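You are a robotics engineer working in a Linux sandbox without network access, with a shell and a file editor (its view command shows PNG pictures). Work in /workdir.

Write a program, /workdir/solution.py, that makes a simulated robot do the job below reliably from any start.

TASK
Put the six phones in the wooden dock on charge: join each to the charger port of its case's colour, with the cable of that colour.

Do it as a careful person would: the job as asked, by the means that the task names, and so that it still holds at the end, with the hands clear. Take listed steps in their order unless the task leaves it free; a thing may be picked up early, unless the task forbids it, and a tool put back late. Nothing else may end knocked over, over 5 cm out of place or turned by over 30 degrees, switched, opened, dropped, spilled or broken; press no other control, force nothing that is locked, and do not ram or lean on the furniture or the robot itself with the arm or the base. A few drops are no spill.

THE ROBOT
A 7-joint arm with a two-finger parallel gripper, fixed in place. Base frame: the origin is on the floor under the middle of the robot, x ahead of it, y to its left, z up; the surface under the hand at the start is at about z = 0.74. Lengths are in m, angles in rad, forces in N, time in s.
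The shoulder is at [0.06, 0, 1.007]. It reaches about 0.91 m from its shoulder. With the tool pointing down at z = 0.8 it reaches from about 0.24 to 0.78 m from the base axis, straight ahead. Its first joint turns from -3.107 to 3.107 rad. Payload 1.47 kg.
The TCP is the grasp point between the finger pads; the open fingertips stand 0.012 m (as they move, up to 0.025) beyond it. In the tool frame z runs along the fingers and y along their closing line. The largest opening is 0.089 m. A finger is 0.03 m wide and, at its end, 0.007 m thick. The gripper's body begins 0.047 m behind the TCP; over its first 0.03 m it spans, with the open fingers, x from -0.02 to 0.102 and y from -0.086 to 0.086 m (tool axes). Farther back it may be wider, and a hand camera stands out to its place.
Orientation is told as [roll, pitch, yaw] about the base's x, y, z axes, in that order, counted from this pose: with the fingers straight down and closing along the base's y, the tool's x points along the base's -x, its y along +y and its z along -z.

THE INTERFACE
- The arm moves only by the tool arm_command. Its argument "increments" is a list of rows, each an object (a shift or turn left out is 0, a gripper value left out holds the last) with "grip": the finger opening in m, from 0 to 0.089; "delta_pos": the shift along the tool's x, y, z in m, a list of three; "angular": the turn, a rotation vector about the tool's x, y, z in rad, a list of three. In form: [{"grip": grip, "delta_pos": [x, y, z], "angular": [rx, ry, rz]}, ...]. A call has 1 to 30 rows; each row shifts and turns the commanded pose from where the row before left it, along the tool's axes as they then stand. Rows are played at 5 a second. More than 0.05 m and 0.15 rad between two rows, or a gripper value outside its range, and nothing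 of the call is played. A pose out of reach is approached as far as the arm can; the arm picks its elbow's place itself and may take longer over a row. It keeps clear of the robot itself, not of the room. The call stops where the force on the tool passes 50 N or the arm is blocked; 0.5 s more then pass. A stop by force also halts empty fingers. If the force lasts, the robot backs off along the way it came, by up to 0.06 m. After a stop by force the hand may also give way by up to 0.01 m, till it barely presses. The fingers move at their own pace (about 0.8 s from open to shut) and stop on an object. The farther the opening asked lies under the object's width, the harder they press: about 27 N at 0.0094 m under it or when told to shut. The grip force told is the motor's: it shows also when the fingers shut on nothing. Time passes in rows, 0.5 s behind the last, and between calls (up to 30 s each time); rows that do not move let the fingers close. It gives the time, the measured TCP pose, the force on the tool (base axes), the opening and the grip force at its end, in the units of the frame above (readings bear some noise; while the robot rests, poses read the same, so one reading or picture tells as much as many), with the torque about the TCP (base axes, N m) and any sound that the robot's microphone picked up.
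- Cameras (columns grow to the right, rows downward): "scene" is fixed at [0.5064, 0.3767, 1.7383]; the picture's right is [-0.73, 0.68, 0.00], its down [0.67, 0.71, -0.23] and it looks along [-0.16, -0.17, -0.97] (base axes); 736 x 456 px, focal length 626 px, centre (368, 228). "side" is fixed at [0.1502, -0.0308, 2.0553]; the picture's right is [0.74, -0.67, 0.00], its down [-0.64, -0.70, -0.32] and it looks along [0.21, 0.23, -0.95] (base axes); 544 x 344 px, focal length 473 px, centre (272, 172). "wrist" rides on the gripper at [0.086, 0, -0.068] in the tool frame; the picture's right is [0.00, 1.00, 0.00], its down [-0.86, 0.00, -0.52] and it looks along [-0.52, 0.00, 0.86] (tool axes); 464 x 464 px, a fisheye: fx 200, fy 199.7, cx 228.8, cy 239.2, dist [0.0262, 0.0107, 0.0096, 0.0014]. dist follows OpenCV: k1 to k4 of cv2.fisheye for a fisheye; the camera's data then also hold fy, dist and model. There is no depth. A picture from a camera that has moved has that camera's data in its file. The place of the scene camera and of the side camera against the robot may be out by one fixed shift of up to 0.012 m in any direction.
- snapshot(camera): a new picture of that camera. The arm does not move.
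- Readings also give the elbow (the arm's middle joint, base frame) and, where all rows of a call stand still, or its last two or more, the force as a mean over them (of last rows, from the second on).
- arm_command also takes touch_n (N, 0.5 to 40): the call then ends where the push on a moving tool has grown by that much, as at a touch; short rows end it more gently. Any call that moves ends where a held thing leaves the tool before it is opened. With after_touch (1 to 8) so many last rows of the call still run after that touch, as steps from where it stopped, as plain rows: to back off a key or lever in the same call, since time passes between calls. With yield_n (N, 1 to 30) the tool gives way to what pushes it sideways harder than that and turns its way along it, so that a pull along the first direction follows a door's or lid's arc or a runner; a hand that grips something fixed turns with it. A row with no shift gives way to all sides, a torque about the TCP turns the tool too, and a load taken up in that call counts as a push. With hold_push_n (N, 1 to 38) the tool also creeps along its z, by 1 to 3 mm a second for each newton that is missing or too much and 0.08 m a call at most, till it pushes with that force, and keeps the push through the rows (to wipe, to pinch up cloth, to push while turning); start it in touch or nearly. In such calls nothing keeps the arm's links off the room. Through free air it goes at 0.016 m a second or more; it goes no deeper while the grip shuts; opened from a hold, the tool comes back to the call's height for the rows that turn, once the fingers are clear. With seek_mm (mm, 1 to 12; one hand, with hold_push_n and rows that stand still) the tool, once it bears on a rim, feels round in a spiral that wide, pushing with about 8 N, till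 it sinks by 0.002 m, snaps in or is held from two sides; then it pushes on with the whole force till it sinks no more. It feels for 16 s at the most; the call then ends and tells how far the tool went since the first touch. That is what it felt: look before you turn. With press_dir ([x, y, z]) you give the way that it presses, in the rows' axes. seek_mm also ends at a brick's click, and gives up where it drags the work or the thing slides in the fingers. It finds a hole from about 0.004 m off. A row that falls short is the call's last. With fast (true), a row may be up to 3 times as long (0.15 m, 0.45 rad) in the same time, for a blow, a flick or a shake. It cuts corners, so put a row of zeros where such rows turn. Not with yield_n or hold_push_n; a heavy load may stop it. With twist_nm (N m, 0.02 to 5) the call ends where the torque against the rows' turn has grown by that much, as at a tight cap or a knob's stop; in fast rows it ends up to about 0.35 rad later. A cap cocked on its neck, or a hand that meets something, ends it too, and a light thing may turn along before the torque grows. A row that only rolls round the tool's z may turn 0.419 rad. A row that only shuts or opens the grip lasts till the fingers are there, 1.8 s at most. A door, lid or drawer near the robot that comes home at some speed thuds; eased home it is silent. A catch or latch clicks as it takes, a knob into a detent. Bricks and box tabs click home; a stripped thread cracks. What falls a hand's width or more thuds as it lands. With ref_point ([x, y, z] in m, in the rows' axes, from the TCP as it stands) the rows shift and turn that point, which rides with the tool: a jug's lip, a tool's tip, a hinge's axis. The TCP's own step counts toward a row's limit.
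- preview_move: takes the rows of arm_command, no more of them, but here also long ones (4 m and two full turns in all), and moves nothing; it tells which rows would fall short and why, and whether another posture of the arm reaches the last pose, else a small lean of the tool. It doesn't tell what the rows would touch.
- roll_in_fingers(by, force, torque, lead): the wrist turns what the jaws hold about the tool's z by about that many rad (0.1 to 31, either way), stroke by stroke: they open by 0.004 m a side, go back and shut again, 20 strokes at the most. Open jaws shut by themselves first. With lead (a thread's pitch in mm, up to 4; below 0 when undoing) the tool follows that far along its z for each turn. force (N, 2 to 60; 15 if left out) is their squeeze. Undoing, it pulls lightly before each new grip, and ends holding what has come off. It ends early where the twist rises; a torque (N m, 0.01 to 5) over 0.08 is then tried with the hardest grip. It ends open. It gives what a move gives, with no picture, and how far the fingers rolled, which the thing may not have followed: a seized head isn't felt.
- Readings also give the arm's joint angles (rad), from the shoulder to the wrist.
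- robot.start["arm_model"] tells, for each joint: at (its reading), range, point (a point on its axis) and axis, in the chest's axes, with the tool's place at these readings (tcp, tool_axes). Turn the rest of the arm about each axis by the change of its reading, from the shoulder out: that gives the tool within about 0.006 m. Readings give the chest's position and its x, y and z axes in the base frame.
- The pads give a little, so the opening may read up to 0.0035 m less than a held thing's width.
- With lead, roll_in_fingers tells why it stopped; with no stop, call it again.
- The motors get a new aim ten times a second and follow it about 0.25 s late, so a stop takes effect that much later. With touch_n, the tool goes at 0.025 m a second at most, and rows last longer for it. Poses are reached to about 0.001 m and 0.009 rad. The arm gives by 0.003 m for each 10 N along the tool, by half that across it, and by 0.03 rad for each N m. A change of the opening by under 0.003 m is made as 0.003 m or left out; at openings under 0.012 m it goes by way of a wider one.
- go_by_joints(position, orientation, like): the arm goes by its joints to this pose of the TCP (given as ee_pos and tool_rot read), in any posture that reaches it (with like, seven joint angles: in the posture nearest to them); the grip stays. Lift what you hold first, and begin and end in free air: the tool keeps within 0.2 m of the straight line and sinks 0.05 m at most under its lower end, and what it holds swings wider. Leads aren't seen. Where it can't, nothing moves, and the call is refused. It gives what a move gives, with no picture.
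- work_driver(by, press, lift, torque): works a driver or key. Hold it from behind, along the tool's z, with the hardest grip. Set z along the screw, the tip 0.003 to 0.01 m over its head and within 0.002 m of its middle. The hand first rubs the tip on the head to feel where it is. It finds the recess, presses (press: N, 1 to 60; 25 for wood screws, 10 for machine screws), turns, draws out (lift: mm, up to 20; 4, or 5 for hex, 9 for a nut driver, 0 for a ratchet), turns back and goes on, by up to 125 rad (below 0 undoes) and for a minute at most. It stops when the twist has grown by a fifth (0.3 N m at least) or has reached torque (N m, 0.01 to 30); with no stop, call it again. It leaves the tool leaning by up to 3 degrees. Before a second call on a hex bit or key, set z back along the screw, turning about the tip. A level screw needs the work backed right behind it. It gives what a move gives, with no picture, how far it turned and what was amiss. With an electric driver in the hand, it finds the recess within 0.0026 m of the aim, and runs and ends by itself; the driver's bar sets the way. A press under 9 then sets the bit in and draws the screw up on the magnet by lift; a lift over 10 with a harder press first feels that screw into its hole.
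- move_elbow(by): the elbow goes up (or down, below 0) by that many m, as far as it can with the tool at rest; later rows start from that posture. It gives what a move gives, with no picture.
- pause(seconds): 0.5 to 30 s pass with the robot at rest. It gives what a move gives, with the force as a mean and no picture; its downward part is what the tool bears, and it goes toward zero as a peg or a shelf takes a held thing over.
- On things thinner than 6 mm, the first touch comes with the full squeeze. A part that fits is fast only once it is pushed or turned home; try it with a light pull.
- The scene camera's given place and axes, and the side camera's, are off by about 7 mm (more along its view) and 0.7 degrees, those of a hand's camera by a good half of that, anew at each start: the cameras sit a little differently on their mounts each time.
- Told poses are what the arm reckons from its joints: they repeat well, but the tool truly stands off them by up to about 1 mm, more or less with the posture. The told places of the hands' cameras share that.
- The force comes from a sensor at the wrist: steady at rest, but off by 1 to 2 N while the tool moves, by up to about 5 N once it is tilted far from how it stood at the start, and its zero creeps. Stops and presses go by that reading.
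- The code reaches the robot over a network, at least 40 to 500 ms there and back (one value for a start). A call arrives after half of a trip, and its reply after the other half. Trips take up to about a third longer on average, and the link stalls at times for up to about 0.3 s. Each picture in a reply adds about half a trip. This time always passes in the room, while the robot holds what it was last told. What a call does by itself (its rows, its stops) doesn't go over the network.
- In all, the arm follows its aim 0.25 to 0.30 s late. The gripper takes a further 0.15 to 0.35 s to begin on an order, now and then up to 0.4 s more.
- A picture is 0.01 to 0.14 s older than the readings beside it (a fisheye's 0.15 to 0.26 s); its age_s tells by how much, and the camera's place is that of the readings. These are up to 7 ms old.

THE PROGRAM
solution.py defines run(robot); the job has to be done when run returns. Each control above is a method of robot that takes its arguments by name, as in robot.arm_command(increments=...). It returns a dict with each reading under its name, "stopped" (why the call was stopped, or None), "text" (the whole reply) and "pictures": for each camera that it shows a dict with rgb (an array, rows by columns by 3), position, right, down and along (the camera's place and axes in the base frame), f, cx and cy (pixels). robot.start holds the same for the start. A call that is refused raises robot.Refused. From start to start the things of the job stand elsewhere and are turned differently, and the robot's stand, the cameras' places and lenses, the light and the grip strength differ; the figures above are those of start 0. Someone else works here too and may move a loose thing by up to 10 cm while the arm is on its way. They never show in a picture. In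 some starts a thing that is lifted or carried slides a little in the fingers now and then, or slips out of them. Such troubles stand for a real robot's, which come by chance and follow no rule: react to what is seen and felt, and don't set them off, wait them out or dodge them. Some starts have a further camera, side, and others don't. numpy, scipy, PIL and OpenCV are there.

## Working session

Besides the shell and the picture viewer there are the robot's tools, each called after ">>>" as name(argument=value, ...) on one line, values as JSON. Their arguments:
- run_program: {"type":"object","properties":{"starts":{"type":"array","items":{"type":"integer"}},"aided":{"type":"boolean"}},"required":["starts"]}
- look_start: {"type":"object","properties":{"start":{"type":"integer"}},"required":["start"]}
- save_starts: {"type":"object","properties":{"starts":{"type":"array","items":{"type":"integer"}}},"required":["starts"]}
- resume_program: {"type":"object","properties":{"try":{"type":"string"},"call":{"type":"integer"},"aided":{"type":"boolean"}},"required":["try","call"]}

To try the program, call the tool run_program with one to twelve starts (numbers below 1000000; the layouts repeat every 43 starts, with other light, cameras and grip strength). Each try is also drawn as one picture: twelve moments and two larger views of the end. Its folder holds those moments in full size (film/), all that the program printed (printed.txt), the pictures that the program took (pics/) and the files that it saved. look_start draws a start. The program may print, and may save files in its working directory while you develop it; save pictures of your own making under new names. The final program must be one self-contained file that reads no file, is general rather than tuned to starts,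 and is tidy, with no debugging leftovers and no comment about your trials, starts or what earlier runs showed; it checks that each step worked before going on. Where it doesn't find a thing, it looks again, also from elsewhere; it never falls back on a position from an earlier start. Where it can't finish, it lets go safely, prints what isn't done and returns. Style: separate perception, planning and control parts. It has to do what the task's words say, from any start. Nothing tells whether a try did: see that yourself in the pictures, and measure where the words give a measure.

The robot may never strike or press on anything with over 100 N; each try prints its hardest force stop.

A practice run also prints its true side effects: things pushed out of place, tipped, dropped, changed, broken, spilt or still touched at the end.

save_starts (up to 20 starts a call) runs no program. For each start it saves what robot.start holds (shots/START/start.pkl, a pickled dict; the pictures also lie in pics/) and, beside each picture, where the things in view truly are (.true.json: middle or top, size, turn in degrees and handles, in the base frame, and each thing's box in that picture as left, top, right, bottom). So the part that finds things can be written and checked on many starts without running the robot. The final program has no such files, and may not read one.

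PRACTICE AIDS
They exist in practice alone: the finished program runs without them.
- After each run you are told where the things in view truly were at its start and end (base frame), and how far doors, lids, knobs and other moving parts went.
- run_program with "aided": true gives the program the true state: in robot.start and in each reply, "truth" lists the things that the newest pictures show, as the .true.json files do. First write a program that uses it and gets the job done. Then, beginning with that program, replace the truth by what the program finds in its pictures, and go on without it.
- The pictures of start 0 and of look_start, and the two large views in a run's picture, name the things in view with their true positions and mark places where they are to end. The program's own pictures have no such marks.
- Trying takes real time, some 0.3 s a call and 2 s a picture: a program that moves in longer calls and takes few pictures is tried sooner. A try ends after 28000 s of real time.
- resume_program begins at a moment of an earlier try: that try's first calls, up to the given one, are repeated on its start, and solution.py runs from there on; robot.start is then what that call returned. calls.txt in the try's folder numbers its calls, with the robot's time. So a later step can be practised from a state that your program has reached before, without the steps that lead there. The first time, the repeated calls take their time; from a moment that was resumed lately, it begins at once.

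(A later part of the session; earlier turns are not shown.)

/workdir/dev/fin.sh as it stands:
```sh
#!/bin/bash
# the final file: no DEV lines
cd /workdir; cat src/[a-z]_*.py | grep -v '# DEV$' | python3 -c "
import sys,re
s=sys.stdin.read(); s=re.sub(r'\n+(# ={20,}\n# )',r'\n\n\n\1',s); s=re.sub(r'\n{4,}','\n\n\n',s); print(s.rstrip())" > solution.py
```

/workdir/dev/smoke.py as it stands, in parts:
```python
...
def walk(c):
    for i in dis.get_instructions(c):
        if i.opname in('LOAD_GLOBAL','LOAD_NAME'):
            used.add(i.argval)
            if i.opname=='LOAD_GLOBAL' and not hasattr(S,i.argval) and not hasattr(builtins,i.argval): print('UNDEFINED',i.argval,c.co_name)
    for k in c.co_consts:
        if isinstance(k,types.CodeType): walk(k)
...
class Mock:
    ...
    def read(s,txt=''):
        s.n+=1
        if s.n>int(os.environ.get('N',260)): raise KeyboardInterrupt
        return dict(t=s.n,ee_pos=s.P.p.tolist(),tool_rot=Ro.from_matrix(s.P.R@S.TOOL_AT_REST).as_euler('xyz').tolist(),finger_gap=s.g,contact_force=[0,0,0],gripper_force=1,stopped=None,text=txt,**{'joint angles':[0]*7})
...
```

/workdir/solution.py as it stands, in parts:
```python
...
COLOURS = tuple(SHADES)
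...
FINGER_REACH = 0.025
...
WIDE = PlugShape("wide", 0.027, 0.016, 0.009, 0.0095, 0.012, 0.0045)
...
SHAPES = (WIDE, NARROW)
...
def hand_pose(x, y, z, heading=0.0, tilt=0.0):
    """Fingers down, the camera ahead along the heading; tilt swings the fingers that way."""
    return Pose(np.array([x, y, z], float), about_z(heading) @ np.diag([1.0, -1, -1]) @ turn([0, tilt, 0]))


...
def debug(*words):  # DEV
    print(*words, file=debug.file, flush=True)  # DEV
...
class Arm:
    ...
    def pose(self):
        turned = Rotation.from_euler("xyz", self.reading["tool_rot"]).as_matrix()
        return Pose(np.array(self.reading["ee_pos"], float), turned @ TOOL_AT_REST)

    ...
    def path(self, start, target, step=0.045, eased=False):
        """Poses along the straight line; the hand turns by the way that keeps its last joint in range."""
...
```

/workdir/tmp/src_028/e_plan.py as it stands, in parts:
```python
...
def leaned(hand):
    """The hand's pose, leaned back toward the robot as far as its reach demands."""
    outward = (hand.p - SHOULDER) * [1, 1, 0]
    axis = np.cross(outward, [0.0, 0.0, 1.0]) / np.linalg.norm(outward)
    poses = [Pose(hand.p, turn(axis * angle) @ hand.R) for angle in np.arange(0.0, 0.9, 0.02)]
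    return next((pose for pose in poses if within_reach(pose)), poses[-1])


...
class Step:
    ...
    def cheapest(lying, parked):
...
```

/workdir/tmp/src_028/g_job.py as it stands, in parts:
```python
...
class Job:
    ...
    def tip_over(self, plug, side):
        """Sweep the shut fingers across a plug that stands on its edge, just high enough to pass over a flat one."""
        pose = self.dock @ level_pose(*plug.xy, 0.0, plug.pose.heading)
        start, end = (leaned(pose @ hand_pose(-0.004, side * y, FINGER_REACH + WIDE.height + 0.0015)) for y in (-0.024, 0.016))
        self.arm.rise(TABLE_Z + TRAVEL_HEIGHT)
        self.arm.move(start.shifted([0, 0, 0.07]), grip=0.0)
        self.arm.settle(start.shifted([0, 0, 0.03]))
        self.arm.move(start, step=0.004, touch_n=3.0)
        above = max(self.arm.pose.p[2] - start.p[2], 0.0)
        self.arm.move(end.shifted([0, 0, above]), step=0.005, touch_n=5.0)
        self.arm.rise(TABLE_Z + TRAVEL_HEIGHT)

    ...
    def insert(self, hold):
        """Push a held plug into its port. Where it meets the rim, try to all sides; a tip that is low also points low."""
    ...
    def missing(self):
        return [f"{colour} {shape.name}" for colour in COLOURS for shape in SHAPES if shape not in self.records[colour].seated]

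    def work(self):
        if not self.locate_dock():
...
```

```bash
cd /workdir; cat src/d_cables.py
```

```text
# ======================================================================================
# Perception: the cables. All places are in the dock frame.
# ======================================================================================

CELL = 0.001
MAP_X, MAP_Y = (-0.35, 0.0), (-0.68, 0.2)
MAP_SHAPE = (round((MAP_X[1] - MAP_X[0]) / CELL), round((MAP_Y[1] - MAP_Y[0]) / CELL))


def to_cells(points):
    """Column and row in the table map: the charger lies along its top."""
    points = np.asarray(points, float)
    return np.stack([MAP_Y[1] - points[..., 1], MAP_X[1] - points[..., 0]], axis=-1) / CELL


def from_cells(cols, rows):
    return np.stack([MAP_X[1] - np.asarray(rows) * CELL, MAP_Y[1] - np.asarray(cols) * CELL], axis=-1)


def map_points(height):
    rows, cols = np.indices(MAP_SHAPE)
    return np.dstack([from_cells(cols, rows), np.full(MAP_SHAPE, height)])


def look_up(image, points):
    cells = to_cells(points)
    return map_coordinates(image, [cells[..., 1], cells[..., 0]], order=1)


def ramp(values, low, high):
    return np.clip((values - low) / (high - low), 0.0, 1.0)


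def colour_layers(view, dock):
    """For each cable colour, how surely each pixel of a picture shows it (0 to 1)."""
    patch = plane_grid(np.array([-0.14, -0.26, 0.0]), [1, 0, 0], [0, 1, 0], 0.2, 0.56, 0.004)
    rgb, seen = view.sample(dock.apply(patch))
    mat = np.median(rgb[seen] if seen.any() else view.rgb[view.clear > 0], axis=0)
    filled = np.where(view.clear[..., None] > 0, np.minimum(view.rgb, 1.35 * mat), mat)
    ground = cv2.medianBlur(filled[::2, ::2].clip(0, 255).astype(np.uint8), 55)
    ground = log_colour(cv2.resize(ground.astype(np.float32), filled.shape[1::-1]))
    logs = log_colour(view.rgb)
    lighter = (logs - ground).mean(axis=2)
    tint = cv2.GaussianBlur(logs, (0, 0), 0.6) - (log_colour(mat) - MAT_TINT).astype(np.float32)
    tint -= tint.mean(axis=2, keepdims=True)
    saturation = np.linalg.norm(tint, axis=2) + 1e-6
    layers = {}
    for colour in COLOURS[:4]:
        hue = np.array(SHADES[colour], np.float32) - np.float32(np.mean(SHADES[colour]))
        along = tint @ hue / (hue @ hue)
        along *= ramp(along * np.linalg.norm(hue) / saturation, 0.88, 0.94)
        peak = cv2.dilate(along, disc(7))
        layers[colour] = ramp(along / np.maximum(peak, 0.1), 0.5, 0.85) * ramp(peak, 0.28, 0.5)
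    plain = 1 - ramp(saturation, 0.25, 0.36)
    bluer = cv2.GaussianBlur((logs - ground)[..., 2] - (logs - ground)[..., 0], (0, 0), 0.6)
    fringe = cv2.dilate(np.maximum(layers["blue"], layers["green"]), disc(7))
    layers["white"] = plain * ramp(lighter, 0.2, 0.6)
    layers["black"] = plain * (1 - fringe) * ramp(bluer - 0.04 * lighter, 0.07, 0.17) * ramp(lighter, 0.25, 0.05)
    groove = np.minimum(cv2.morphologyEx(lighter, cv2.MORPH_BLACKHAT, disc(11)), -lighter)
    beside_others = cv2.dilate(np.max([layers[colour] for colour in COLOURS[:5]], axis=0), disc(7))
    layers["black cord"] = plain * (1 - beside_others) * ramp(groove, 0.25, 0.45)
    return {colour: layer.astype(np.float32) for colour, layer in layers.items()}


@dataclass
class Sight:
    """A view of the cables, with its colour layers."""
    view: View
    dock: Pose

    def __post_init__(self):
        self.layers = colour_layers(self.view, self.dock)
        self.eye = self.dock.inverse().apply(self.view.camera.p)

    def project(self, points):
        return self.view.project(self.dock.apply(points))


def blend(sights, height, images_of):
    """A map of the table at a height, each place taken from the cameras most nearly above it."""
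    points = map_points(height)
    total, weights = 0.0, 1e-30
    for sight in sights:
        values, seen = sight.view.sample_pixels(sight.project(points), images_of(sight))
        offset = np.linalg.norm(points[..., :2] - sight.eye[:2], axis=2)
        weight = (seen * np.exp(-(offset / 0.06) ** 2).clip(1e-20))[..., None]
        total, weights = total + values * weight, weights + weight
    return (total / weights).astype(np.float32)


def find_mat(sights):
    """The low and high corner of the dark mat that the cables lie on."""
    logs = log_colour(blend(sights, 0.0, lambda sight: sight.view.rgb))
    shade = logs - np.median(logs[40:240, 200:700], axis=(0, 1))
    like = (shade.mean(axis=2) < 0.4) & (shade.mean(axis=2) > -1.0) & (np.ptp(shade, axis=2) < 0.12)
    like = cv2.morphologyEx(like.astype(np.uint8), cv2.MORPH_OPEN, disc(5))
    like = cv2.morphologyEx(like, cv2.MORPH_CLOSE, np.ones((1, 31), np.uint8))
    _, labels, stats, _ = cv2.connectedComponentsWithStats(like)
    mat = labels == 1 + stats[1:, cv2.CC_STAT_AREA].argmax()
    cols, rows = (np.flatnonzero(mat.sum(axis) > 0.4 * mat.sum(axis).max()) for axis in (0, 1))
    return from_cells(cols[-1], rows[-1]), from_cells(cols[0], max(rows[0], 0.018 / CELL))


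def on_mat(points, mat, margin=0.0):
    points = np.asarray(points)[..., :2]
    return ((points > mat[0] + margin) & (points < mat[1] - margin)).all(axis=-1)


def table_map(sights, mat):
    """One map of the table for each colour. White and a black cord tell from their ground only on the mat."""
    maps = {}
    for names in (COLOURS[:4], (*COLOURS[4:], "black cord")):
        merged = blend(sights, 0.005, lambda sight: np.dstack([sight.layers[name] for name in names]))
        maps.update(zip(names, np.moveaxis(merged.clip(0, 1), 2, 0).copy()))
    points = map_points(0.0)
    inside = on_mat(points, mat, 0.006)
    maps["white"] *= inside
    maps["black"] *= on_mat(points, (mat[0] - [0.012, 0.06], mat[1] + [0.0, 0.03]))
    bodies = cv2.morphologyEx(np.max([maps[colour] for colour in COLOURS], axis=0), cv2.MORPH_OPEN, disc(7))
    maps["black"] = np.maximum(maps["black"], maps.pop("black cord") * inside * (cv2.dilate(bodies, disc(21)) < 0.5))
    return {colour: image * (points[..., 0] > mat[0][0] - 0.018) for colour, image in maps.items()}


def near(maps, place, radius):
    inside = np.linalg.norm(map_points(0.0)[..., :2] - place, axis=2) < radius
    return {colour: image * inside for colour, image in maps.items()}


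@dataclass
class Plug:
    colour: str
    shape: PlugShape
    pose: Pose
    score: float = 0.0

    @property
    def xy(self):
        return self.pose.p[:2]

    @property
    def roll(self):
        """The turn about its own axis from lying on a broad face, within a quarter turn."""
        return float(wrap(2 * np.arctan2(self.pose.R[2, 1], self.pose.R[2, 2])) / 2)

    @property
    def pitch(self):
        return float(np.arcsin(self.pose.R[2, 0]))

    @property
    def lies_flat(self):
        return abs(self.roll) < 0.7 and self.pose.p[2] < 0.017

    def point(self, along):
        return self.pose.apply([along, 0.0, 0.0])


def plug_template(shape, tip_alike):
    """Points around a plug seen from above, with weights: positive on it, negative beside it."""
    points = plane_grid(np.array([-0.006, 0.0, 0.0]), [1, 0, 0], [0, 1, 0], 0.07, 0.03, 0.001).reshape(-1, 3)
    along, across = points[:, 0], abs(points[:, 1])
    half_length, half_width = shape.length / 2, shape.width / 2
    outside = np.maximum(abs(along) - half_length, across - half_width)
    tip = (along > half_length) & (along < half_length + shape.tip_length + 0.001) & (across < shape.tip_width / 2 + 0.001)
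    tail = (along < -half_length) & (across < 0.0035 + 0.15 * (-half_length - along))
    weights = np.where(outside < 0, 1.0, np.where((outside > 0.001) & (outside < 0.005) & ~tail, -0.8, 0.0))
    weights[tip & tip_alike] = 0.0
    weights[tail & (across < 0.0015) & (along > -half_length - 0.014)] = 1.0
    weights[(along > half_length + shape.tip_length + 0.002) & (across < 0.0015)] = -1.0
    return points[weights != 0, :2], weights[weights != 0]


def match_template(evidence, start, template):
    """The best place and heading of a template near start, and its score (1 at the most)."""
    points, weights = template

    def rate(poses):
        cos, sin = np.cos(poses[:, 2:]), np.sin(poses[:, 2:])
        placed = np.stack([poses[:, :1] + cos * points[:, 0] - sin * points[:, 1],
                           poses[:, 1:2] + sin * points[:, 0] + cos * points[:, 1]], axis=-1)
        return (look_up(evidence, placed) @ weights + weights.sum()) / (2 * weights[weights > 0].sum())

    poses = np.array([[*(start + shift * unit(heading)), heading]
                      for heading in np.arange(24) * np.pi / 12 for shift in (-0.005, 0.0, 0.005)])
    steps = np.array(list(itertools.product((0, -1, 1), repeat=3))) * [1, 1, 60]
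    results = []
    for pose in poses[np.argsort(-rate(poses))[:3]]:
        for size in (0.002, 0.002, 0.001, 0.001, 0.0005):
            scores = rate(pose + size * steps)
            pose = pose + size * steps[scores.argmax()]
        results.append((scores.max(), pose))
    return max(results, key=lambda result: result[0])


def plug_candidates(maps, colour):
    """For each thick patch of the colour, its best reading as a wide and as a narrow plug."""
    own = maps[colour]
    hidden = np.max([maps[other] for other in COLOURS[:4] if other != colour], axis=0)
    evidence = np.maximum(2 * own - 1, hidden - 1).astype(np.float32)
    thickness = cv2.GaussianBlur(own, (0, 0), 4.0)
    candidates = []
    for _ in range(5):
        row, col = np.unravel_index(thickness.argmax(), thickness.shape)
        if thickness[row, col] < 0.5:
            break
        readings = {}
        for shape in (WIDE, NARROW):
            score, (x, y, heading) = match_template(evidence, from_cells(col, row),
                                                    plug_template(shape, colour in ("white", "black")))
            readings[shape] = Plug(colour, shape, level_pose(x, y, shape.height / 2, wrap(heading)), float(score))
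        candidates.append(readings)
        best = max(readings.values(), key=lambda plug: plug.score)
        ends = [tuple(to_cells(best.point(along)).round().astype(int)) for along in (-0.012, 0.016)]
        cv2.line(thickness, *ends, 0.0, 16)
        cv2.circle(thickness, (int(col), int(row)), 8, 0.0, -1)
    return candidates


def find_plugs(maps, colour, seated):
    """The likeliest loose plugs of a colour by shape; seated gives the ports of those that are plugged in."""
    shapes = [shape for shape in SHAPES if shape not in seated]
    candidates = [readings for readings in plug_candidates(maps, colour)
                  if all(np.linalg.norm(readings[WIDE].xy - port[:2] + [0.018, 0]) > 0.02 for port in seated.values())]
    best, best_score = {}, 0.0
    for choice in itertools.permutations(candidates + [None] * len(shapes), len(shapes)):
        plugs = {shape: readings[shape] for shape, readings in zip(shapes, choice) if readings}
        ends = [plug.xy for plug in plugs.values()] + [port[:2] for port in seated.values()]
        score = sum(plug.score - 0.5 for plug in plugs.values())
        if score > best_score and (len(ends) < 2 or 0.008 < np.linalg.norm(ends[0] - ends[1]) < CORD_LENGTH + 0.05):
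            best, best_score = plugs, score
    return best


def trace_cord(maps, mat, colour, start, end):
    """The cord's path between two points, as the cheapest way through the map of its colour."""
    points = map_points(0.0)
    unmapped = points[..., 0] < mat[0][0] - 0.016 if colour in COLOURS[:4] else ~on_mat(points, mat, 0.008)
    unsure = np.maximum(np.max(list(maps.values()), axis=0), unmapped)
    own = cv2.GaussianBlur(maps[colour], (0, 0), 1.0)
    cost = (1.0 + (1 - own) ** 2 * (100.0 - 88.0 * cv2.dilate(unsure.astype(np.float32), disc(3))))[::2, ::2]
    index = np.arange(cost.size).reshape(cost.shape)
    pairs = [(index[:, :-1], index[:, 1:], 1.0), (index[:-1], index[1:], 1.0),
             (index[:-1, :-1], index[1:, 1:], 2 ** 0.5), (index[:-1, 1:], index[1:, :-1], 2 ** 0.5)]
    first, second = (np.concatenate([pair[k].ravel() for pair in pairs]) for k in (0, 1))
    lengths = np.concatenate([np.full(pair[0].size, pair[2]) for pair in pairs])
    graph = coo_matrix((lengths * (cost.flat[first] + cost.flat[second]), (first, second)), (cost.size, cost.size))
    source, node = (index[tuple(np.clip((to_cells(point)[::-1] / 2).round().astype(int), 0, np.array(cost.shape) - 1))]
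                    for point in (end, start))
    before = dijkstra(graph.tocsr(), directed=False, indices=source, return_predecessors=True)[1]
    path = [node]
    while path[-1] != source:
        path.append(before[path[-1]])
    rows, cols = np.unravel_index(path, cost.shape)
    return from_cells(2 * cols, 2 * rows)


def soft_hull(outline, pixels):
    """1 inside the convex hull of the outline's points and 0 outside, with a soft edge."""
    corners = outline[cv2.convexHull(outline.astype(np.float32), returnPoints=False)[:, 0]]
    edges = np.roll(corners, -1, axis=0) - corners
    inward = edges[:, ::-1] * [-1, 1] / np.linalg.norm(edges, axis=1, keepdims=True).clip(1e-9)
    depth = (pixels @ inward.T - (corners * inward).sum(axis=1)).min(axis=1)
    return 0.5 + 0.5 * np.tanh(depth / 1.1)


def plug_parts(shape):
    """Corner points of the body, the strain relief, the tip and the wedge that holds the cord."""
    length, width, height, bevel = shape.length / 2, shape.width / 2, shape.height / 2, 0.0026

    def prism(*sections):
        return np.array([[x, y * side, z * up] for x, y, z in sections for side in (1, -1) for up in (1, -1)])

    body = prism(*[(x, width - a, height - b) for x in (-length, length) for a, b in ((bevel, 0), (0, bevel))])
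    relief = prism((-length, 0.0027, 0.002), (-length - 0.008, 0.0018, 0.0015))
    tip = prism(*[(x, shape.tip_width / 2 + 0.001, shape.tip_height / 2 + 0.001)
                  for x in (length - 0.0005, length + shape.tip_length + 0.002)])
    wedge = prism((-length - 0.007, 0.004, 0.004), (-length - 0.03, 0.014, 0.008))
    return body, relief, tip, wedge


def fit_plug(sights, guess, shape, roll):
    """Fit a plug's full pose to its outlines in several views. The score is 1 for a perfect fit."""
    body, relief, tip, wedge = plug_parts(shape)

    def pose_of(x):
        return Pose(x[:3], Rotation.from_euler("ZYX", x[3:]).as_matrix())

    def window(sight, pose):
        around = np.zeros_like(sight.view.clear)
        outline = sight.project(pose.apply(np.sign(body) * (abs(body) + [0.007, 0.005, 0.004])))
        cv2.fillConvexPoly(around, cv2.convexHull(outline.round().astype(np.int32)), 1)
        rows, cols = np.nonzero(around & sight.view.clear)
        pixels = np.stack([cols, rows], axis=1)
        others = np.max([sight.layers[name][rows, cols] for name in COLOURS[:4] if name != guess.colour], axis=0)
        weight = (1 - others) * (1 - soft_hull(sight.project(pose.apply(wedge)), pixels))
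        if guess.colour in ("white", "black"):
            weight *= 1 - soft_hull(sight.project(pose.apply(tip)), pixels)
        return pixels, sight.layers[guess.colour][rows, cols], weight

    def misfit(x, windows):
        pose, errors = pose_of(x), []
        for sight, (pixels, shown, weight) in zip(sights, windows):
            drawn = np.maximum(*(soft_hull(sight.project(pose.apply(part)), pixels) for part in (body, relief)))
            errors.append((drawn - shown) * weight)
        lowest = pose.apply(body)[:, 2].min()
        return np.concatenate(errors + [[np.arctan(lowest / 0.002) * 3.0, x[4] / 0.2, np.sin(2 * x[5]) / 0.6]])

    x = np.r_[guess.xy, (shape.height * np.cos(roll) + shape.width * abs(np.sin(roll))) / 2, guess.pose.heading, 0.0, roll]
    for _ in range(3):
        windows = [window(sight, pose_of(x)) for sight in sights]
        fit = least_squares(misfit, x, args=(windows,), x_scale=[0.001] * 3 + [0.1] * 3, diff_step=None, max_nfev=12)
        x = fit.x
    area = sum((shown * weight).sum() for _, shown, weight in windows)
    return Plug(guess.colour, shape, pose_of(x), float(1 - 2 * fit.cost / max(area, 1.0)))


def measure_plug(sights, guess, shapes):
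    """The best fit over the given shapes, whether the plug lies flat, leans or stands on its edge."""
    fits = [fit_plug(sights, guess, shape, roll) for shape in shapes for roll in (0.0, np.pi / 2)]
    debug("  fits", [(plug.shape.name, round(plug.roll, 2), round(plug.score, 3)) for plug in fits])  # DEV
    return max(fits, key=lambda plug: plug.score)


@dataclass
class Cable:
    """A cable's loose plugs by shape, and its cord's path from the wide plug on where both ends are known."""
    colour: str
    plugs: dict
    cord: np.ndarray

    @property
    def upside_down(self):
        """Whether a loose cable curls the other way, so that its narrow plug would come down beside the wrong phone."""
        x, y = (self.cord - self.cord[:1]).T
        return len(self.plugs) == 2 and (x[:-1] @ y[1:] - y[:-1] @ x[1:]) / 2 < -0.002


@dataclass
class Table:
    """What one survey shows: a map for each colour, and the loose plugs and cord of each cable."""
    maps: dict
    cables: dict


def read_table(sights, mat, seated):
    """The table in a survey's pictures; seated gives, for each colour, the ports of the plugs that are in."""
    maps = table_map(sights, mat)
    cables = {}
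    for colour in COLOURS:
        plugs = find_plugs(maps, colour, seated[colour])
        ends = ([plug.point(-plug.shape.length / 2) for plug in plugs.values()]
                + [port - [0.035, 0, 0] for port in seated[colour].values()])
        cord = trace_cord(maps, mat, colour, *ends) if plugs and len(ends) == 2 else np.zeros((0, 2))
        cables[colour] = Cable(colour, plugs, cord)
    return Table(maps, cables)


def plug_edges(view, pose, colour, shape, shifts):
    """How strongly a picture shows a plug's rear edge and its sides, were it drawn back from a pose by each shift."""
    half = shape.width / 2
    strip = plane_grid(np.array([-0.02, 0.0, shape.height / 2 - 0.001]), [1, 0, 0], [0, 1, 0], 0.08, 0.03, 0.0005)
    bluer_than_shaded_mat = np.array([-2.0, 0.0, 2.0]) * (colour == "black" and shape is WIDE)
    likeness = log_colour(view.sample(pose.apply(strip))[0]) @ (colour_axis(colour) + bluer_than_shaded_mat)
    along, across = strip[0, :, 0] + shape.length / 2, strip[:, 0, 1]

    def bands(low, high):
        return np.array([likeness[(side * across > low) & (side * across < high)].mean(axis=0) for side in (1, -1)])

    def stretch(profiles, low, high):
        return np.array([profiles[:, (along + shift > low) & (along + shift < high)].mean(axis=1) for shift in shifts])

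    body, beside = bands(0.003, half - 0.001), bands(half + 0.0025, half + 0.006)
    rear = stretch(body, 0.0, 0.004) - stretch(body, -0.004, 0.0)
    return rear.min(axis=1), stretch(body - beside, 0.001, 0.008).mean(axis=1)


def drawn_out(view, seat, colour, shape):
    """How far a plug stands back from its seat; None where it is not in its port."""
    shifts = np.arange(-0.003, 0.026 if shape is NARROW else 0.011, 0.0005)
    rear, sides = plug_edges(view, seat, colour, shape, shifts)
    best = np.argmax(rear + 0.3 * sides)
    debug("seat", colour, shape.name, round(shifts[best] * 1000, 1), round(min(rear[best], sides[best]), 2), 1)  # DEV
    return float(shifts[best]) if min(rear[best], sides[best]) > 0.2 else None


def has_slid(view, pose, colour, shape):
    """Whether a held plug's rear edge shows far from where it was taken."""
    shifts = np.arange(-0.02, 0.012, 0.0005)
    rear = plug_edges(view, pose, colour, shape, shifts)[0]
    debug("held", colour, shape.name, round(shifts[rear.argmax()] * 1000, 1), rear.max().round(2), rear[abs(shifts) < 0.004].max().round(2))  # DEV
    return rear.max() > 0.3 and rear[abs(shifts) < 0.005].max() < 0.4 * rear.max()
```

```bash
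cd /workdir; cat src/e_plan.py src/f_arm.py
```

```text
# ======================================================================================
# Planning: grips and reach
# ======================================================================================

def within_reach(hand):
    return np.linalg.norm(hand.p - WRIST_TO_TCP * hand.R[:, 2] - SHOULDER) <= WRIST_REACH


def leaned(hand):
    """The hand's pose, leaned back toward the robot as far as its reach demands."""
    outward = (hand.p - SHOULDER) * [1, 1, 0]
    axis = np.cross(outward, [0.0, 0.0, 1.0]) / np.linalg.norm(outward)
    poses = [Pose(hand.p, turn(axis * angle) @ hand.R) for angle in np.arange(0.0, 0.9, 0.02)]
    return next((pose for pose in poses if within_reach(pose)), poses[-1])


def resting_pose(plug):
    """A measured plug's pose as the closing fingers will line it up, with small errors in height and pitch taken out."""
    shape = plug.shape
    pitch = np.interp(plug.pitch, [-0.6, -0.21, -0.1, -0.04, 0.2, 0.3, 0.6], [-0.6, -0.21, -0.15, 0.0, 0.0, 0.3, 0.6])
    lowest = max(shape.height / 2 + shape.length / 2 * abs(np.sin(pitch)),
                 shape.tip_height / 2 - (shape.length / 2 + shape.tip_length) * np.sin(pitch))
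    height = lowest if plug.pose.p[2] < lowest + 0.003 else plug.pose.p[2] - 0.001
    return Pose(np.array([*plug.xy, height]), about_z(plug.pose.heading) @ turn([0.0, -pitch, 0.0]))


def grip_on(shape, lying, tilt):
    """The hand in the frame of a plug that it holds by its sides, clear of its front and of what it lies on."""
    hand = hand_pose(0.0, 0.0, 0.0, 0.0, tilt)
    corner = np.array([shape.length / 2 - FINGER_SETBACK, 0.0, -shape.height / 2])
    hand = hand.shifted(corner - hand.R @ [FINGER_HALF_WIDTH, 0.0, FINGER_REACH])
    ends = [[side * FINGER_HALF_WIDTH, 0.0, FINGER_REACH] for side in (1, -1)]
    ground = lying.apply([[side * shape.length / 2, 0.0, -shape.height / 2] for side in (1, -1)])[:, 2].min()
    return hand.shifted([0.0, 0.0, max(ground + 0.0008 - (lying @ hand).apply(ends)[:, 2].min(), 0.0)])


def plan_grip(shape, lying, goals, lean):
    """The least tilted grip that reaches a plug where it lies and at its goals, and the hand's pose for taking it.

    For the taking alone the hand is rolled by lean, or as reach demands: the closing fingers line the plug up.
    """
    tilts = max(-np.arcsin(lying.R[2, 0]), 0.0) + np.arange(0.0, 0.5, 0.025)
    rolls = (lean,) if lean else (0.0, 0.08, -0.08, 0.16, -0.16)
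    for tilt, roll in sorted(itertools.product(tilts, rolls), key=lambda pair: pair[0] + 1.5 * abs(pair[1])):
        grip = grip_on(shape, lying, tilt)
        taking = lying @ Pose(np.array([0.0, 0.0, 0.012 * abs(roll)]), turn([roll, 0.0, 0.0])) @ grip
        if within_reach(taking) and all(within_reach(goal @ grip) for goal in goals):
            break
    return grip, taking


# ======================================================================================
# Planning: which cable next, and where to lay it. Costs are in units of one parking move.
# ======================================================================================

SPREAD = np.array([0.0, 0.044])
HANDLE_COSTS = {WIDE: 0.0, CORD: 2.4, NARROW: 3.6}
MOST_MOVES = 10
DRAG = 0.06


def seat_of(ports, colour, shape):
    return level_pose(*ports[colour, shape] - [shape.length / 2, 0.0, 0.0], 0.0)


def patch(pose, along, across, step=0.001):
    """The points of a rectangle, given by its limits in a pose's frame."""
    grid = np.meshgrid(np.arange(*along, step), np.arange(*across, step), [0.0])
    return pose.apply(np.stack(grid, axis=-1).reshape(-1, 3))


def finger_prints(plug, step=0.001):
    """The two patches of table that the fingers come down on."""
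    shape = plug.shape
    pose = level_pose(*plug.pose.p, plug.pose.heading)
    along = (shape.length / 2 - 0.033, shape.length / 2 - 0.002)
    across = (shape.width / 2 + 0.002, shape.width / 2 + FINGER_THICKNESS + 0.005)
    left = patch(level_pose(0.0, 0.0, 0.0, 0.0), along, across, step)
    return pose.apply(np.vstack([left, left * [1, -1, 1]]))


def covered_area(image, points):
    return float(look_up(image, points).sum())


def hindrance(table, plug, other):
    """The cost of lifting a cable by this plug while the cable of another colour lies where it does."""
    own, others, shape = table.maps[plug.colour], table.maps[other], plug.shape
    body = patch(plug.pose, (-shape.length / 2 - 0.015, shape.length / 2), (-shape.width / 2, shape.width / 2))
    cord = table.cables[plug.colour].cord
    on_top = np.maximum(look_up(others, cord) - look_up(own, cord), 0).sum() if len(cord) else 0.0
    return (3.0 * ramp(covered_area(others, finger_prints(plug)), 8, 60)
            + 3.0 * ramp(covered_area(others, body), 15, 50) + 1.3 * ramp(on_top, 0.2, 1.2))


def in_loop(points, ports, colour, margin=0.0):
    """Which of the points lie under the loop that a cable makes once it is plugged in."""
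    left, right = ports[colour, WIDE][1] + 0.008, ports[colour, NARROW][1] - 0.022
    return (points[:, 0] > -0.145) & (points[:, 1] < left + margin) & (points[:, 1] > right - margin)


def loop_hindrance(cable, handle, ports, other):
    """The cost of lifting a cable by a plug once the cable of another colour is plugged in."""
    trailing = [plug.pose.p for plug in cable.plugs.values() if plug is not handle]
    return (3.0 * ramp(in_loop(finger_prints(handle), ports, other).mean(), 0.0, 0.15)
            + 0.5 * in_loop(np.reshape(trailing, (-1, 3)), ports, other).sum())


def landing_cost(table, ports, colour, other):
    """The cost of laying a narrow plug beside its cable's charger port while another cable lies where it does."""
    pose = level_pose(*(ports[colour, WIDE][:2] - SPREAD), 0.0, 0.0)
    inner = covered_area(table.maps[other], patch(pose, (-0.06, -0.005), (-0.018, 0.022)))
    outer = covered_area(table.maps[other], patch(pose, (-0.075, -0.005), (-0.026, 0.03)))
    return 2.0 * ramp(inner, 5, 60) + 0.8 * ramp(outer, 5, 200)


@dataclass
class Record:
    """What has been done with one cable: its plugs that are in, and what went wrong since it was last laid out."""
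    seated: set = field(default_factory=set)
    faults: Counter = field(default_factory=Counter)
    tried: list = field(default_factory=list)
    moves: int = 0


@dataclass
class Step:
    """What to do next, with which handle. A parked cable's handle goes to place, drawn left by drag as it sinks."""
    kind: str
    handle: Plug
    place: np.ndarray = None
    drag: float = 0.0


def choose_step(table, ports, records):
    """Finish a cable that is half in; else begin on a loose one; else take out one that is stuck half in."""
    half_in = {colour: next(shape for shape in SHAPES if shape not in record.seated)
               for colour, record in records.items() if len(record.seated) == 1}

    def finishing(patience):
        return next((Step("join", table.cables[colour].plugs[shape]) for colour, shape in half_in.items()
                     if shape in table.cables[colour].plugs and records[colour].faults[shape] < patience[shape]), None)

    step = (finishing({NARROW: 2, WIDE: 2}) or step_for_loose(table, ports, records)
            or finishing({NARROW: 3, WIDE: 6}))
    stuck = [colour for colour, shape in half_in.items() if shape is NARROW and records[colour].moves < MOST_MOVES]
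    if step or not stuck:
        return step
    colour = min(stuck, key=lambda colour: records[colour].moves)
    handle = Plug(colour, WIDE, seat_of(ports, colour, WIDE))
    return Step("unplug", handle, parking_place(table, ports, handle))


def cord_handle(maps, colour, near_to, reach, toward, tried=()):
    """A straight stretch of cord near a place with room for the fingers, pointing to the nearest of some points."""
    own, everything = cv2.dilate(maps[colour], disc(3)), np.max(list(maps.values()), axis=0)
    rows, cols = np.nonzero(maps[colour][::2, ::2] > 0.5)
    places = from_cells(2 * cols, 2 * rows)
    places = places[(places[:, 0] < -0.04) & (np.linalg.norm(places - near_to, axis=1) < reach)]
    if len(places) == 0:
        return None
    away = 4.0 * np.linalg.norm(places - near_to, axis=1)
    away += sum(np.linalg.norm(places - place, axis=1) < 0.02 for place in tried)
    best, best_cost = None, np.inf
    for heading in np.arange(24) * np.pi / 24:
        stretch = Plug(colour, CORD, level_pose(0.0, 0.0, 0.0, heading))
        line = patch(stretch.pose, (-0.012, 0.0121), (0.0, 0.001), 0.002)[:, :2]
        prints = finger_prints(stretch, step=0.002)[:, :2]
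        shown, covered = (look_up(image, places[:, None] + points).mean(axis=1)
                          for image, points in ((own, line), (everything, prints)))
        costs = np.where(shown > 0.6, away + 2.0 * (1 - shown) + 12.0 * covered, np.inf)
        if costs.min() < best_cost:
            place, best_cost = places[costs.argmin()], costs.min()
            ahead = min((point - place for point in toward), key=np.linalg.norm)
            best = level_pose(*place, 0.0008, heading + np.pi * (unit(heading) @ ahead < 0))
    return best and Plug(colour, CORD, best)


def choose_handle(table, colour, record):
    """What to lift a loose cable by: its wide plug; else its cord, by which it can be turned over; else its narrow plug."""
    if record.moves >= MOST_MOVES:
        return None
    plugs = table.cables[colour].plugs
    ends = [plugs[shape].xy for shape in SHAPES if shape in plugs]
    costs = {shape: cost + record.faults[shape] for shape, cost in HANDLE_COSTS.items()}
    costs[CORD] -= 3.0 * (table.cables[colour].upside_down and record.moves < MOST_MOVES - 3)
    for shape in sorted(costs, key=costs.get):
        handle = plugs.get(shape)
        if shape is CORD and ends:
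            handle = cord_handle(table.maps, colour, ends[0], 0.6 * CORD_LENGTH, ends, record.tried)
        elif shape is CORD:
            middle = from_cells(MAP_SHAPE[1] / 2, 0)
            handle = cord_handle(table.maps, colour, middle, np.inf, [middle], record.tried)
        if handle and record.faults[shape] < 4:
            return handle
    return None


def step_for_loose(table, ports, records):
    """The first step of the cheapest way to plug in all loose cables, parking some out of the way first."""
    unplugged = [colour for colour in COLOURS if not records[colour].seated]
    handles = {colour: choose_handle(table, colour, records[colour]) for colour in unplugged}
    loose = frozenset(colour for colour in unplugged if handles[colour])
    stuck = frozenset(unplugged) - loose
    pairs = [(a, b) for a in loose for b in unplugged if a != b]
    hinder = {(a, b): hindrance(table, handles[a], b) for a, b in pairs}
    looped = {(a, b): loop_hindrance(table.cables[a], handles[a], ports, b) for a, b in pairs}
    crowd = {(a, b): landing_cost(table, ports, a, b) for a, b in pairs}

    @functools.lru_cache(maxsize=None)
    def cheapest(lying, parked):
        options = [] if lying or parked else [(0.0, None)]
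        for colour in sorted(lying | parked):
            others, record, lift = lying - {colour}, records[colour], 0.0
            if colour in lying:
                lift = (sum(hinder[colour, other] for other in others | stuck)
                        + sum(looped[colour, other] for other in loose - lying - parked)
                        + 0.3 * (sum(record.faults.values()) + (handles[colour].shape is not WIDE)) * len(others))
                parking = 1.0 + 1.5 * record.moves + 0.01 * len(others)
                options.append((lift + parking + cheapest(others, parked | {colour})[0], ("park", colour)))
            if colour in parked or handles[colour].shape is WIDE:
                landing = sum(crowd[colour, other] for other in others | stuck)
                options.append((lift + landing + cheapest(others, parked - {colour})[0], ("join", colour)))
        return min(options, key=lambda option: option[0])

    cost, first = cheapest(loose, frozenset())
    debug("plan", round(cost, 2), first)  # DEV
    if first is None:
        return None
    kind, colour = first
    handle = handles[colour]
    return Step(kind, handle) if kind == "join" else parking_step(table, ports, handle)


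def roomy_shift(table, plug):
    """A short drag along the table that takes a plug away from what lies beside it."""
    pose = level_pose(*plug.xy, 0.0, plug.pose.heading)
    along, across, _ = np.moveaxis(pose.inverse().apply(map_points(0.0)), 2, 0)
    itself = (abs(across) < plug.shape.width / 2 + 0.002) & (abs(along + 0.015) < 0.04)
    around = np.max(list(table.maps.values()), axis=0) * ~itself
    room = patch(pose, (-0.025, 0.02), (-0.022, 0.022), 0.002)

    def cost(shift):
        off_limits = not -0.21 < plug.xy[0] + shift[0] < -0.04
        return covered_area(around, room + shift) + 0.5 * covered_area(around, room + shift / 2) + 500 * off_limits

    return min((pose.R @ [x, y, 0.0] for x, y in ((0, 0.03), (0, -0.03), (-0.02, 0.03), (-0.02, -0.03), (-0.04, 0))), key=cost)


def tipping_side(cable, plug, attempt):
    """1 to tip a plug over to its left, -1 to its right: first away from the cable's other end, then toward it."""
    pose = level_pose(*plug.pose.p, plug.pose.heading)
    other_on_left = any(pose.inverse().apply(other.pose.p)[1] > 0.012 for other in cable.plugs.values())
    return (-1) ** (other_on_left + attempt)


def cord_behind(plug):
    return Plug(plug.colour, CORD, level_pose(*plug.point(-plug.shape.length / 2 - 0.022)[:2], 0.0008, plug.pose.heading))


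def under_plugged_cord(table, ports, records, handle):
    """Whether the fingers would catch the cord of a cable that is plugged in, and so pull at its phone."""
    front, side = handle.shape.length / 2, handle.shape.width / 2 + 0.004
    between = patch(handle.pose, (front - 0.036, front), (-side, side))
    return any(covered_area(table.maps[colour], between[in_loop(between, ports, colour, margin=0.012)]) > 30
               for colour in COLOURS if colour != handle.colour and records[colour].seated)


def parking_place(table, ports, handle):
    """A place for the plug that a cable is lifted by, such that its wide plug lies clear of all loops to come."""
    rest = [colour for colour in COLOURS if colour != handle.colour]
    others = np.max([table.maps[colour] for colour in rest], axis=0)
    wides = [table.cables[colour].plugs[WIDE] for colour in rest if WIDE in table.cables[colour].plugs]

    def cost(place):
        pose = level_pose(*place, 0.0, 0.0)
        wide = patch(pose, (-0.03, 0.028), (-0.025, 0.025), 0.002)
        whole = patch(pose, (-0.14, 0.025), (-0.058, 0.014), 0.002)
        buried = [abs(other.xy - place + [0.055, 0.022]) < [0.11, 0.06] for other in wides]
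        return (sum(3.0 * ramp(in_loop(wide, ports, colour).mean(), 0.0, 0.1) for colour in rest)
                + 3.0 * ramp(4 * covered_area(others, wide), 5, 150) + 1.5 * ramp(4 * covered_area(others, whole), 10, 400)
                + 3.0 * sum(np.all(inside) for inside in buried)
                + np.linalg.norm(place - handle.xy) + 2.0 * abs(place[0] + 0.14))

    places = [np.array([x, y]) for x in (-0.12, -0.15, -0.175) for y in np.arange(-0.5, 0.041, 0.01)]
    debug("parking", min(map(cost, places)))  # DEV
    return min(places, key=cost)


def parking_step(table, ports, handle):
    """Park a cable with its wide plug on the left. Unless that plug is the handle, a drag spreads the two ends."""
    cable, place = table.cables[handle.colour], parking_place(table, ports, handle)
    if handle.shape is WIDE:
        return Step("park", handle, place)
    if handle.shape is NARROW:
        goes_left = cable.upside_down
    elif len(cable.cord):
        goes_left = np.linalg.norm(cable.cord - handle.xy, axis=1).argmin() < len(cable.cord) / 2
    else:
        goes_left = NARROW not in cable.plugs
    return Step("park", handle, place, DRAG) if goes_left else Step("park", handle, place - [0.0, DRAG], -DRAG)

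# ======================================================================================
# Control: the arm
# ======================================================================================

TOOL_AT_REST = np.diag([-1.0, 1.0, -1.0])


class Arm:
    """Moves the hand to poses in the base frame, keeping track of the pose last commanded."""

    def __init__(self, robot):
        self.robot = robot
        self.reading = robot.start
        self.aim = self.pose

    @property
    def pose(self):
        turned = Rotation.from_euler("xyz", self.reading["tool_rot"]).as_matrix()
        return Pose(np.array(self.reading["ee_pos"], float), turned @ TOOL_AT_REST)

    @property
    def gap(self):
        return self.reading["finger_gap"]

    @property
    def force(self):
        return np.array(self.reading["contact_force"], float)

    def heard(self, sound):
        return any("heard" in line and sound in line for line in self.reading["text"].splitlines())

    def picture(self):
        return self.robot.snapshot(camera="wrist")["pictures"]["wrist"]

    def unfold(self, target):
        """Go to a pose by the joints, into a posture with the elbow up and the wrist untwisted."""
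        bearing = np.arctan2(*(target.p - SHOULDER)[1::-1])
        posture = [bearing, 0.0, 0.0, 1.9, 0.0, 1.2, wrap(bearing - target.heading)]
        angles = Rotation.from_matrix(target.R @ TOOL_AT_REST).as_euler("xyz")
        try:
            self.reading = self.robot.go_by_joints(position=target.p.tolist(), orientation=angles.tolist(),
                                                   like=[float(angle) for angle in posture])
            self.aim = self.pose if self.reading["stopped"] else target
        except self.robot.Refused:
            self.move(target, rest=2)

    def play(self, poses, rest=0, grip=None, **options):
        """Go through the poses, one a row. Returns False where the arm was stopped on the way."""
        poses = list(poses)
        poses += [poses[-1] if poses else self.aim] * rest
        for first in range(0, len(poses), 30):
            rows = []
            for pose in poses[first:first + 30]:
                step, self.aim = self.aim.inverse() @ pose, pose
                rows.append({"delta_pos": step.p.tolist(), "angular": turn_vector(step.R).tolist()})
            if grip is not None:
                rows[0]["grip"] = float(grip)
            self.reading = self.robot.arm_command(increments=rows, **options)
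            if self.reading["stopped"] or "hold_push_n" in options:
                self.aim = self.pose
                return not self.reading["stopped"]
        return True

    def path(self, start, target, step=0.045, eased=False):
        """Poses along the straight line; the hand turns by the way that keeps its last joint in range."""
        bearings = [np.arctan2(*(pose.p - SHOULDER)[1::-1]) for pose in (start, target)]
        headings = [bearing + wrap(pose.heading - bearing) for bearing, pose in zip(bearings, (start, target))]
        swing = headings[1] - headings[0]
        lean = turn_vector(start.R.T @ about_z(-swing) @ target.R)
        length = max(np.linalg.norm(target.p - start.p) / step, (abs(swing) + np.linalg.norm(lean)) / 0.14, 1e-6)
        shares = np.linspace(0.0, 1.0, 1 + int(np.ceil(max(2 * length, 5) if eased else length)))[1:]
        if eased:
            shares -= np.sin(2 * np.pi * shares) / (2 * np.pi)
        return [Pose(start.p + share * (target.p - start.p), about_z(share * swing) @ start.R @ turn(share * lean))
                for share in shares]

    def move(self, *targets, step=0.045, eased=False, **options):
        legs = [self.path(start, target, step, eased) for start, target in zip((self.aim,) + targets, targets)]
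        return self.play(itertools.chain(*legs), **options)

    def settle(self, target, **options):
        """Move through free air, and then take out what error the readings show."""
        moved = self.move(target, rest=2, **options)
        for _ in range(2):
            error = target.inverse() @ self.pose
            if not moved or (np.linalg.norm(error.p) < 0.0008 and np.linalg.norm(turn_vector(error.R)) < 0.012):
                break
            self.aim = self.pose
            moved = self.move(target, rest=2)
        return moved

        self.reading = self.robot.arm_command(increments=[{"grip": float(opening)}])

    def rise(self, height, **options):
        """Straight up to a height, unless the hand is there already."""
        if self.aim.p[2] < height - 0.002:
            self.move(leaned(self.aim.shifted([0.0, 0.0, height - self.aim.p[2]])), **options)
```

```bash
cd /workdir; grep -n "hold_push_n\|locate_port\|PHONE_TOP" src/*.py | head; python3 - <<'E'
import re
p='src/f_arm.py'; s=open(p).read()
s=s.replace('''            if self.reading["stopped"] or "hold_push_n" in options:
                self.aim = self.pose
                return not self.reading["stopped"]
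''','''            if self.reading["stopped"]:
                self.aim = self.pose
                return False
''')
open(p,'w').write(s)
E
bash dev/fin.sh; wc -l solution.py; python3 -m pyflakes solution.py 2>&1 | head; awk 'length>124{print FILENAME": "FNR": "length}' solution.py; grep -n "debug\|DEV\|open(" solution.py
python3 - <<'E'
import ast,re,collections
s=open('/workdir/solution.py').read(); t=ast.parse(s)
names=[]
for n in ast.walk(t):
    if isinstance(n,(ast.FunctionDef,ast.ClassDef)): names.append(n.name)
for n in t.body:
    if isinstance(n,ast.Assign):
        for x in n.targets:
            names+= [y.id for y in ast.walk(x) if isinstance(y,ast.Name)]
    if isinstance(n,(ast.Import,ast.ImportFrom)): names+=[a.asname or a.name for a in n.names]
print([n for n in names if len(re.findall(r'\b'+re.escape(n)+r'\b',s))<2])
# unused locals
for f in ast.walk(t):
    if isinstance(f,ast.FunctionDef):
        st={x.id for x in ast.walk(f) if isinstance(x,ast.Name) and isinstance(x.ctx,ast.Store)}|{a.arg for a in f.args.args}
        ld={x.id for x in ast.walk(f) if isinstance(x,ast.Name) and isinstance(x.ctx,ast.Load)}
        u=st-ld-{'_','self'}
        if u: print(f.name,u)
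E
```

```text
src/a_head.py:37:PHONE_TOP = 0.063
src/c_dock.py:101:    sight_at_phone_top = np.interp(PHONE_TOP, [LAMP[2], eye[2]], [LAMP[0], eye[0]])
src/c_dock.py:108:def locate_port(view, dock, point, shape, search):
src/c_dock.py:141:                         (port, locate_port(view, dock, port, WIDE, search))]
src/c_dock.py:154:    rim = np.array([[x, PHONE_PORT[1] + y, PHONE_TOP] for x in (0.042, 0.055, 0.07) for y in (-0.031, 0.031)])
src/f_arm.py:60:            if self.reading["stopped"] or "hold_push_n" in options:
1634 solution.py
python3.13: No module named pyflakes
solution.py: 1004: 127
solution.py: 1410: 127
solution.py: 1607: 127
['run', '__matmul__', '__post_init__']
step_for_loose {'cost'}
```

```bash
cd /workdir; python3 - <<'E'
import sys; sys.path.insert(0,'dev')
def sub(p,a,b):
    s=open(p).read(); assert s.count(a)==1,(p,a,s.count(a)); open(p,'w').write(s.replace(a,b))
sub('src/e_plan.py','''    cost, first = cheapest(loose, frozenset())
    debug("plan", round(cost, 2), first)  # DEV
''','''    first = cheapest(loose, frozenset())[1]
    debug("plan", round(cheapest(loose, frozenset())[0], 2), first)  # DEV
''')
sub('src/e_plan.py','''    return min((pose.R @ [x, y, 0.0] for x, y in ((0, 0.03), (0, -0.03), (-0.02, 0.03), (-0.02, -0.03), (-0.04, 0))), key=cost)
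''','''    shifts = ((0.0, 0.03), (0.0, -0.03), (-0.02, 0.03), (-0.02, -0.03), (-0.04, 0.0))
    return min((pose.R @ [x, y, 0.0] for x, y in shifts), key=cost)
''')
sub('src/g_job.py','''        start, end = (leaned(pose @ hand_pose(-0.004, side * y, FINGER_REACH + WIDE.height + 0.0015)) for y in (-0.024, 0.016))
''','''        height = FINGER_REACH + WIDE.height + 0.0015
        start, end = (leaned(pose @ hand_pose(-0.004, side * y, height)) for y in (-0.024, 0.016))
''')
sub('src/g_job.py','''        return [f"{colour} {shape.name}" for colour in COLOURS for shape in SHAPES if shape not in self.records[colour].seated]
''','''        return [f"{colour} {shape.name}" for colour in COLOURS for shape in SHAPES
                if shape not in self.records[colour].seated]
''')
E
bash dev/fin.sh; awk 'length>124{print FILENAME": "FNR": "length}' solution.py; cd dev; time N=500 python3 smoke.py 2>&1 | tail -15; cd ..; rm -rf tmp/src_029; cp -r src tmp/src_029; cp solution.py tmp/final_029.py; md5sum solution.py
```

```text
unused ['run']
cut
36.280056953430176
06893012bb716b9ccb0a6504f2d12ec0  solution.py
real	0m38.516s
user	0m38.072s
sys	0m2.246s
```

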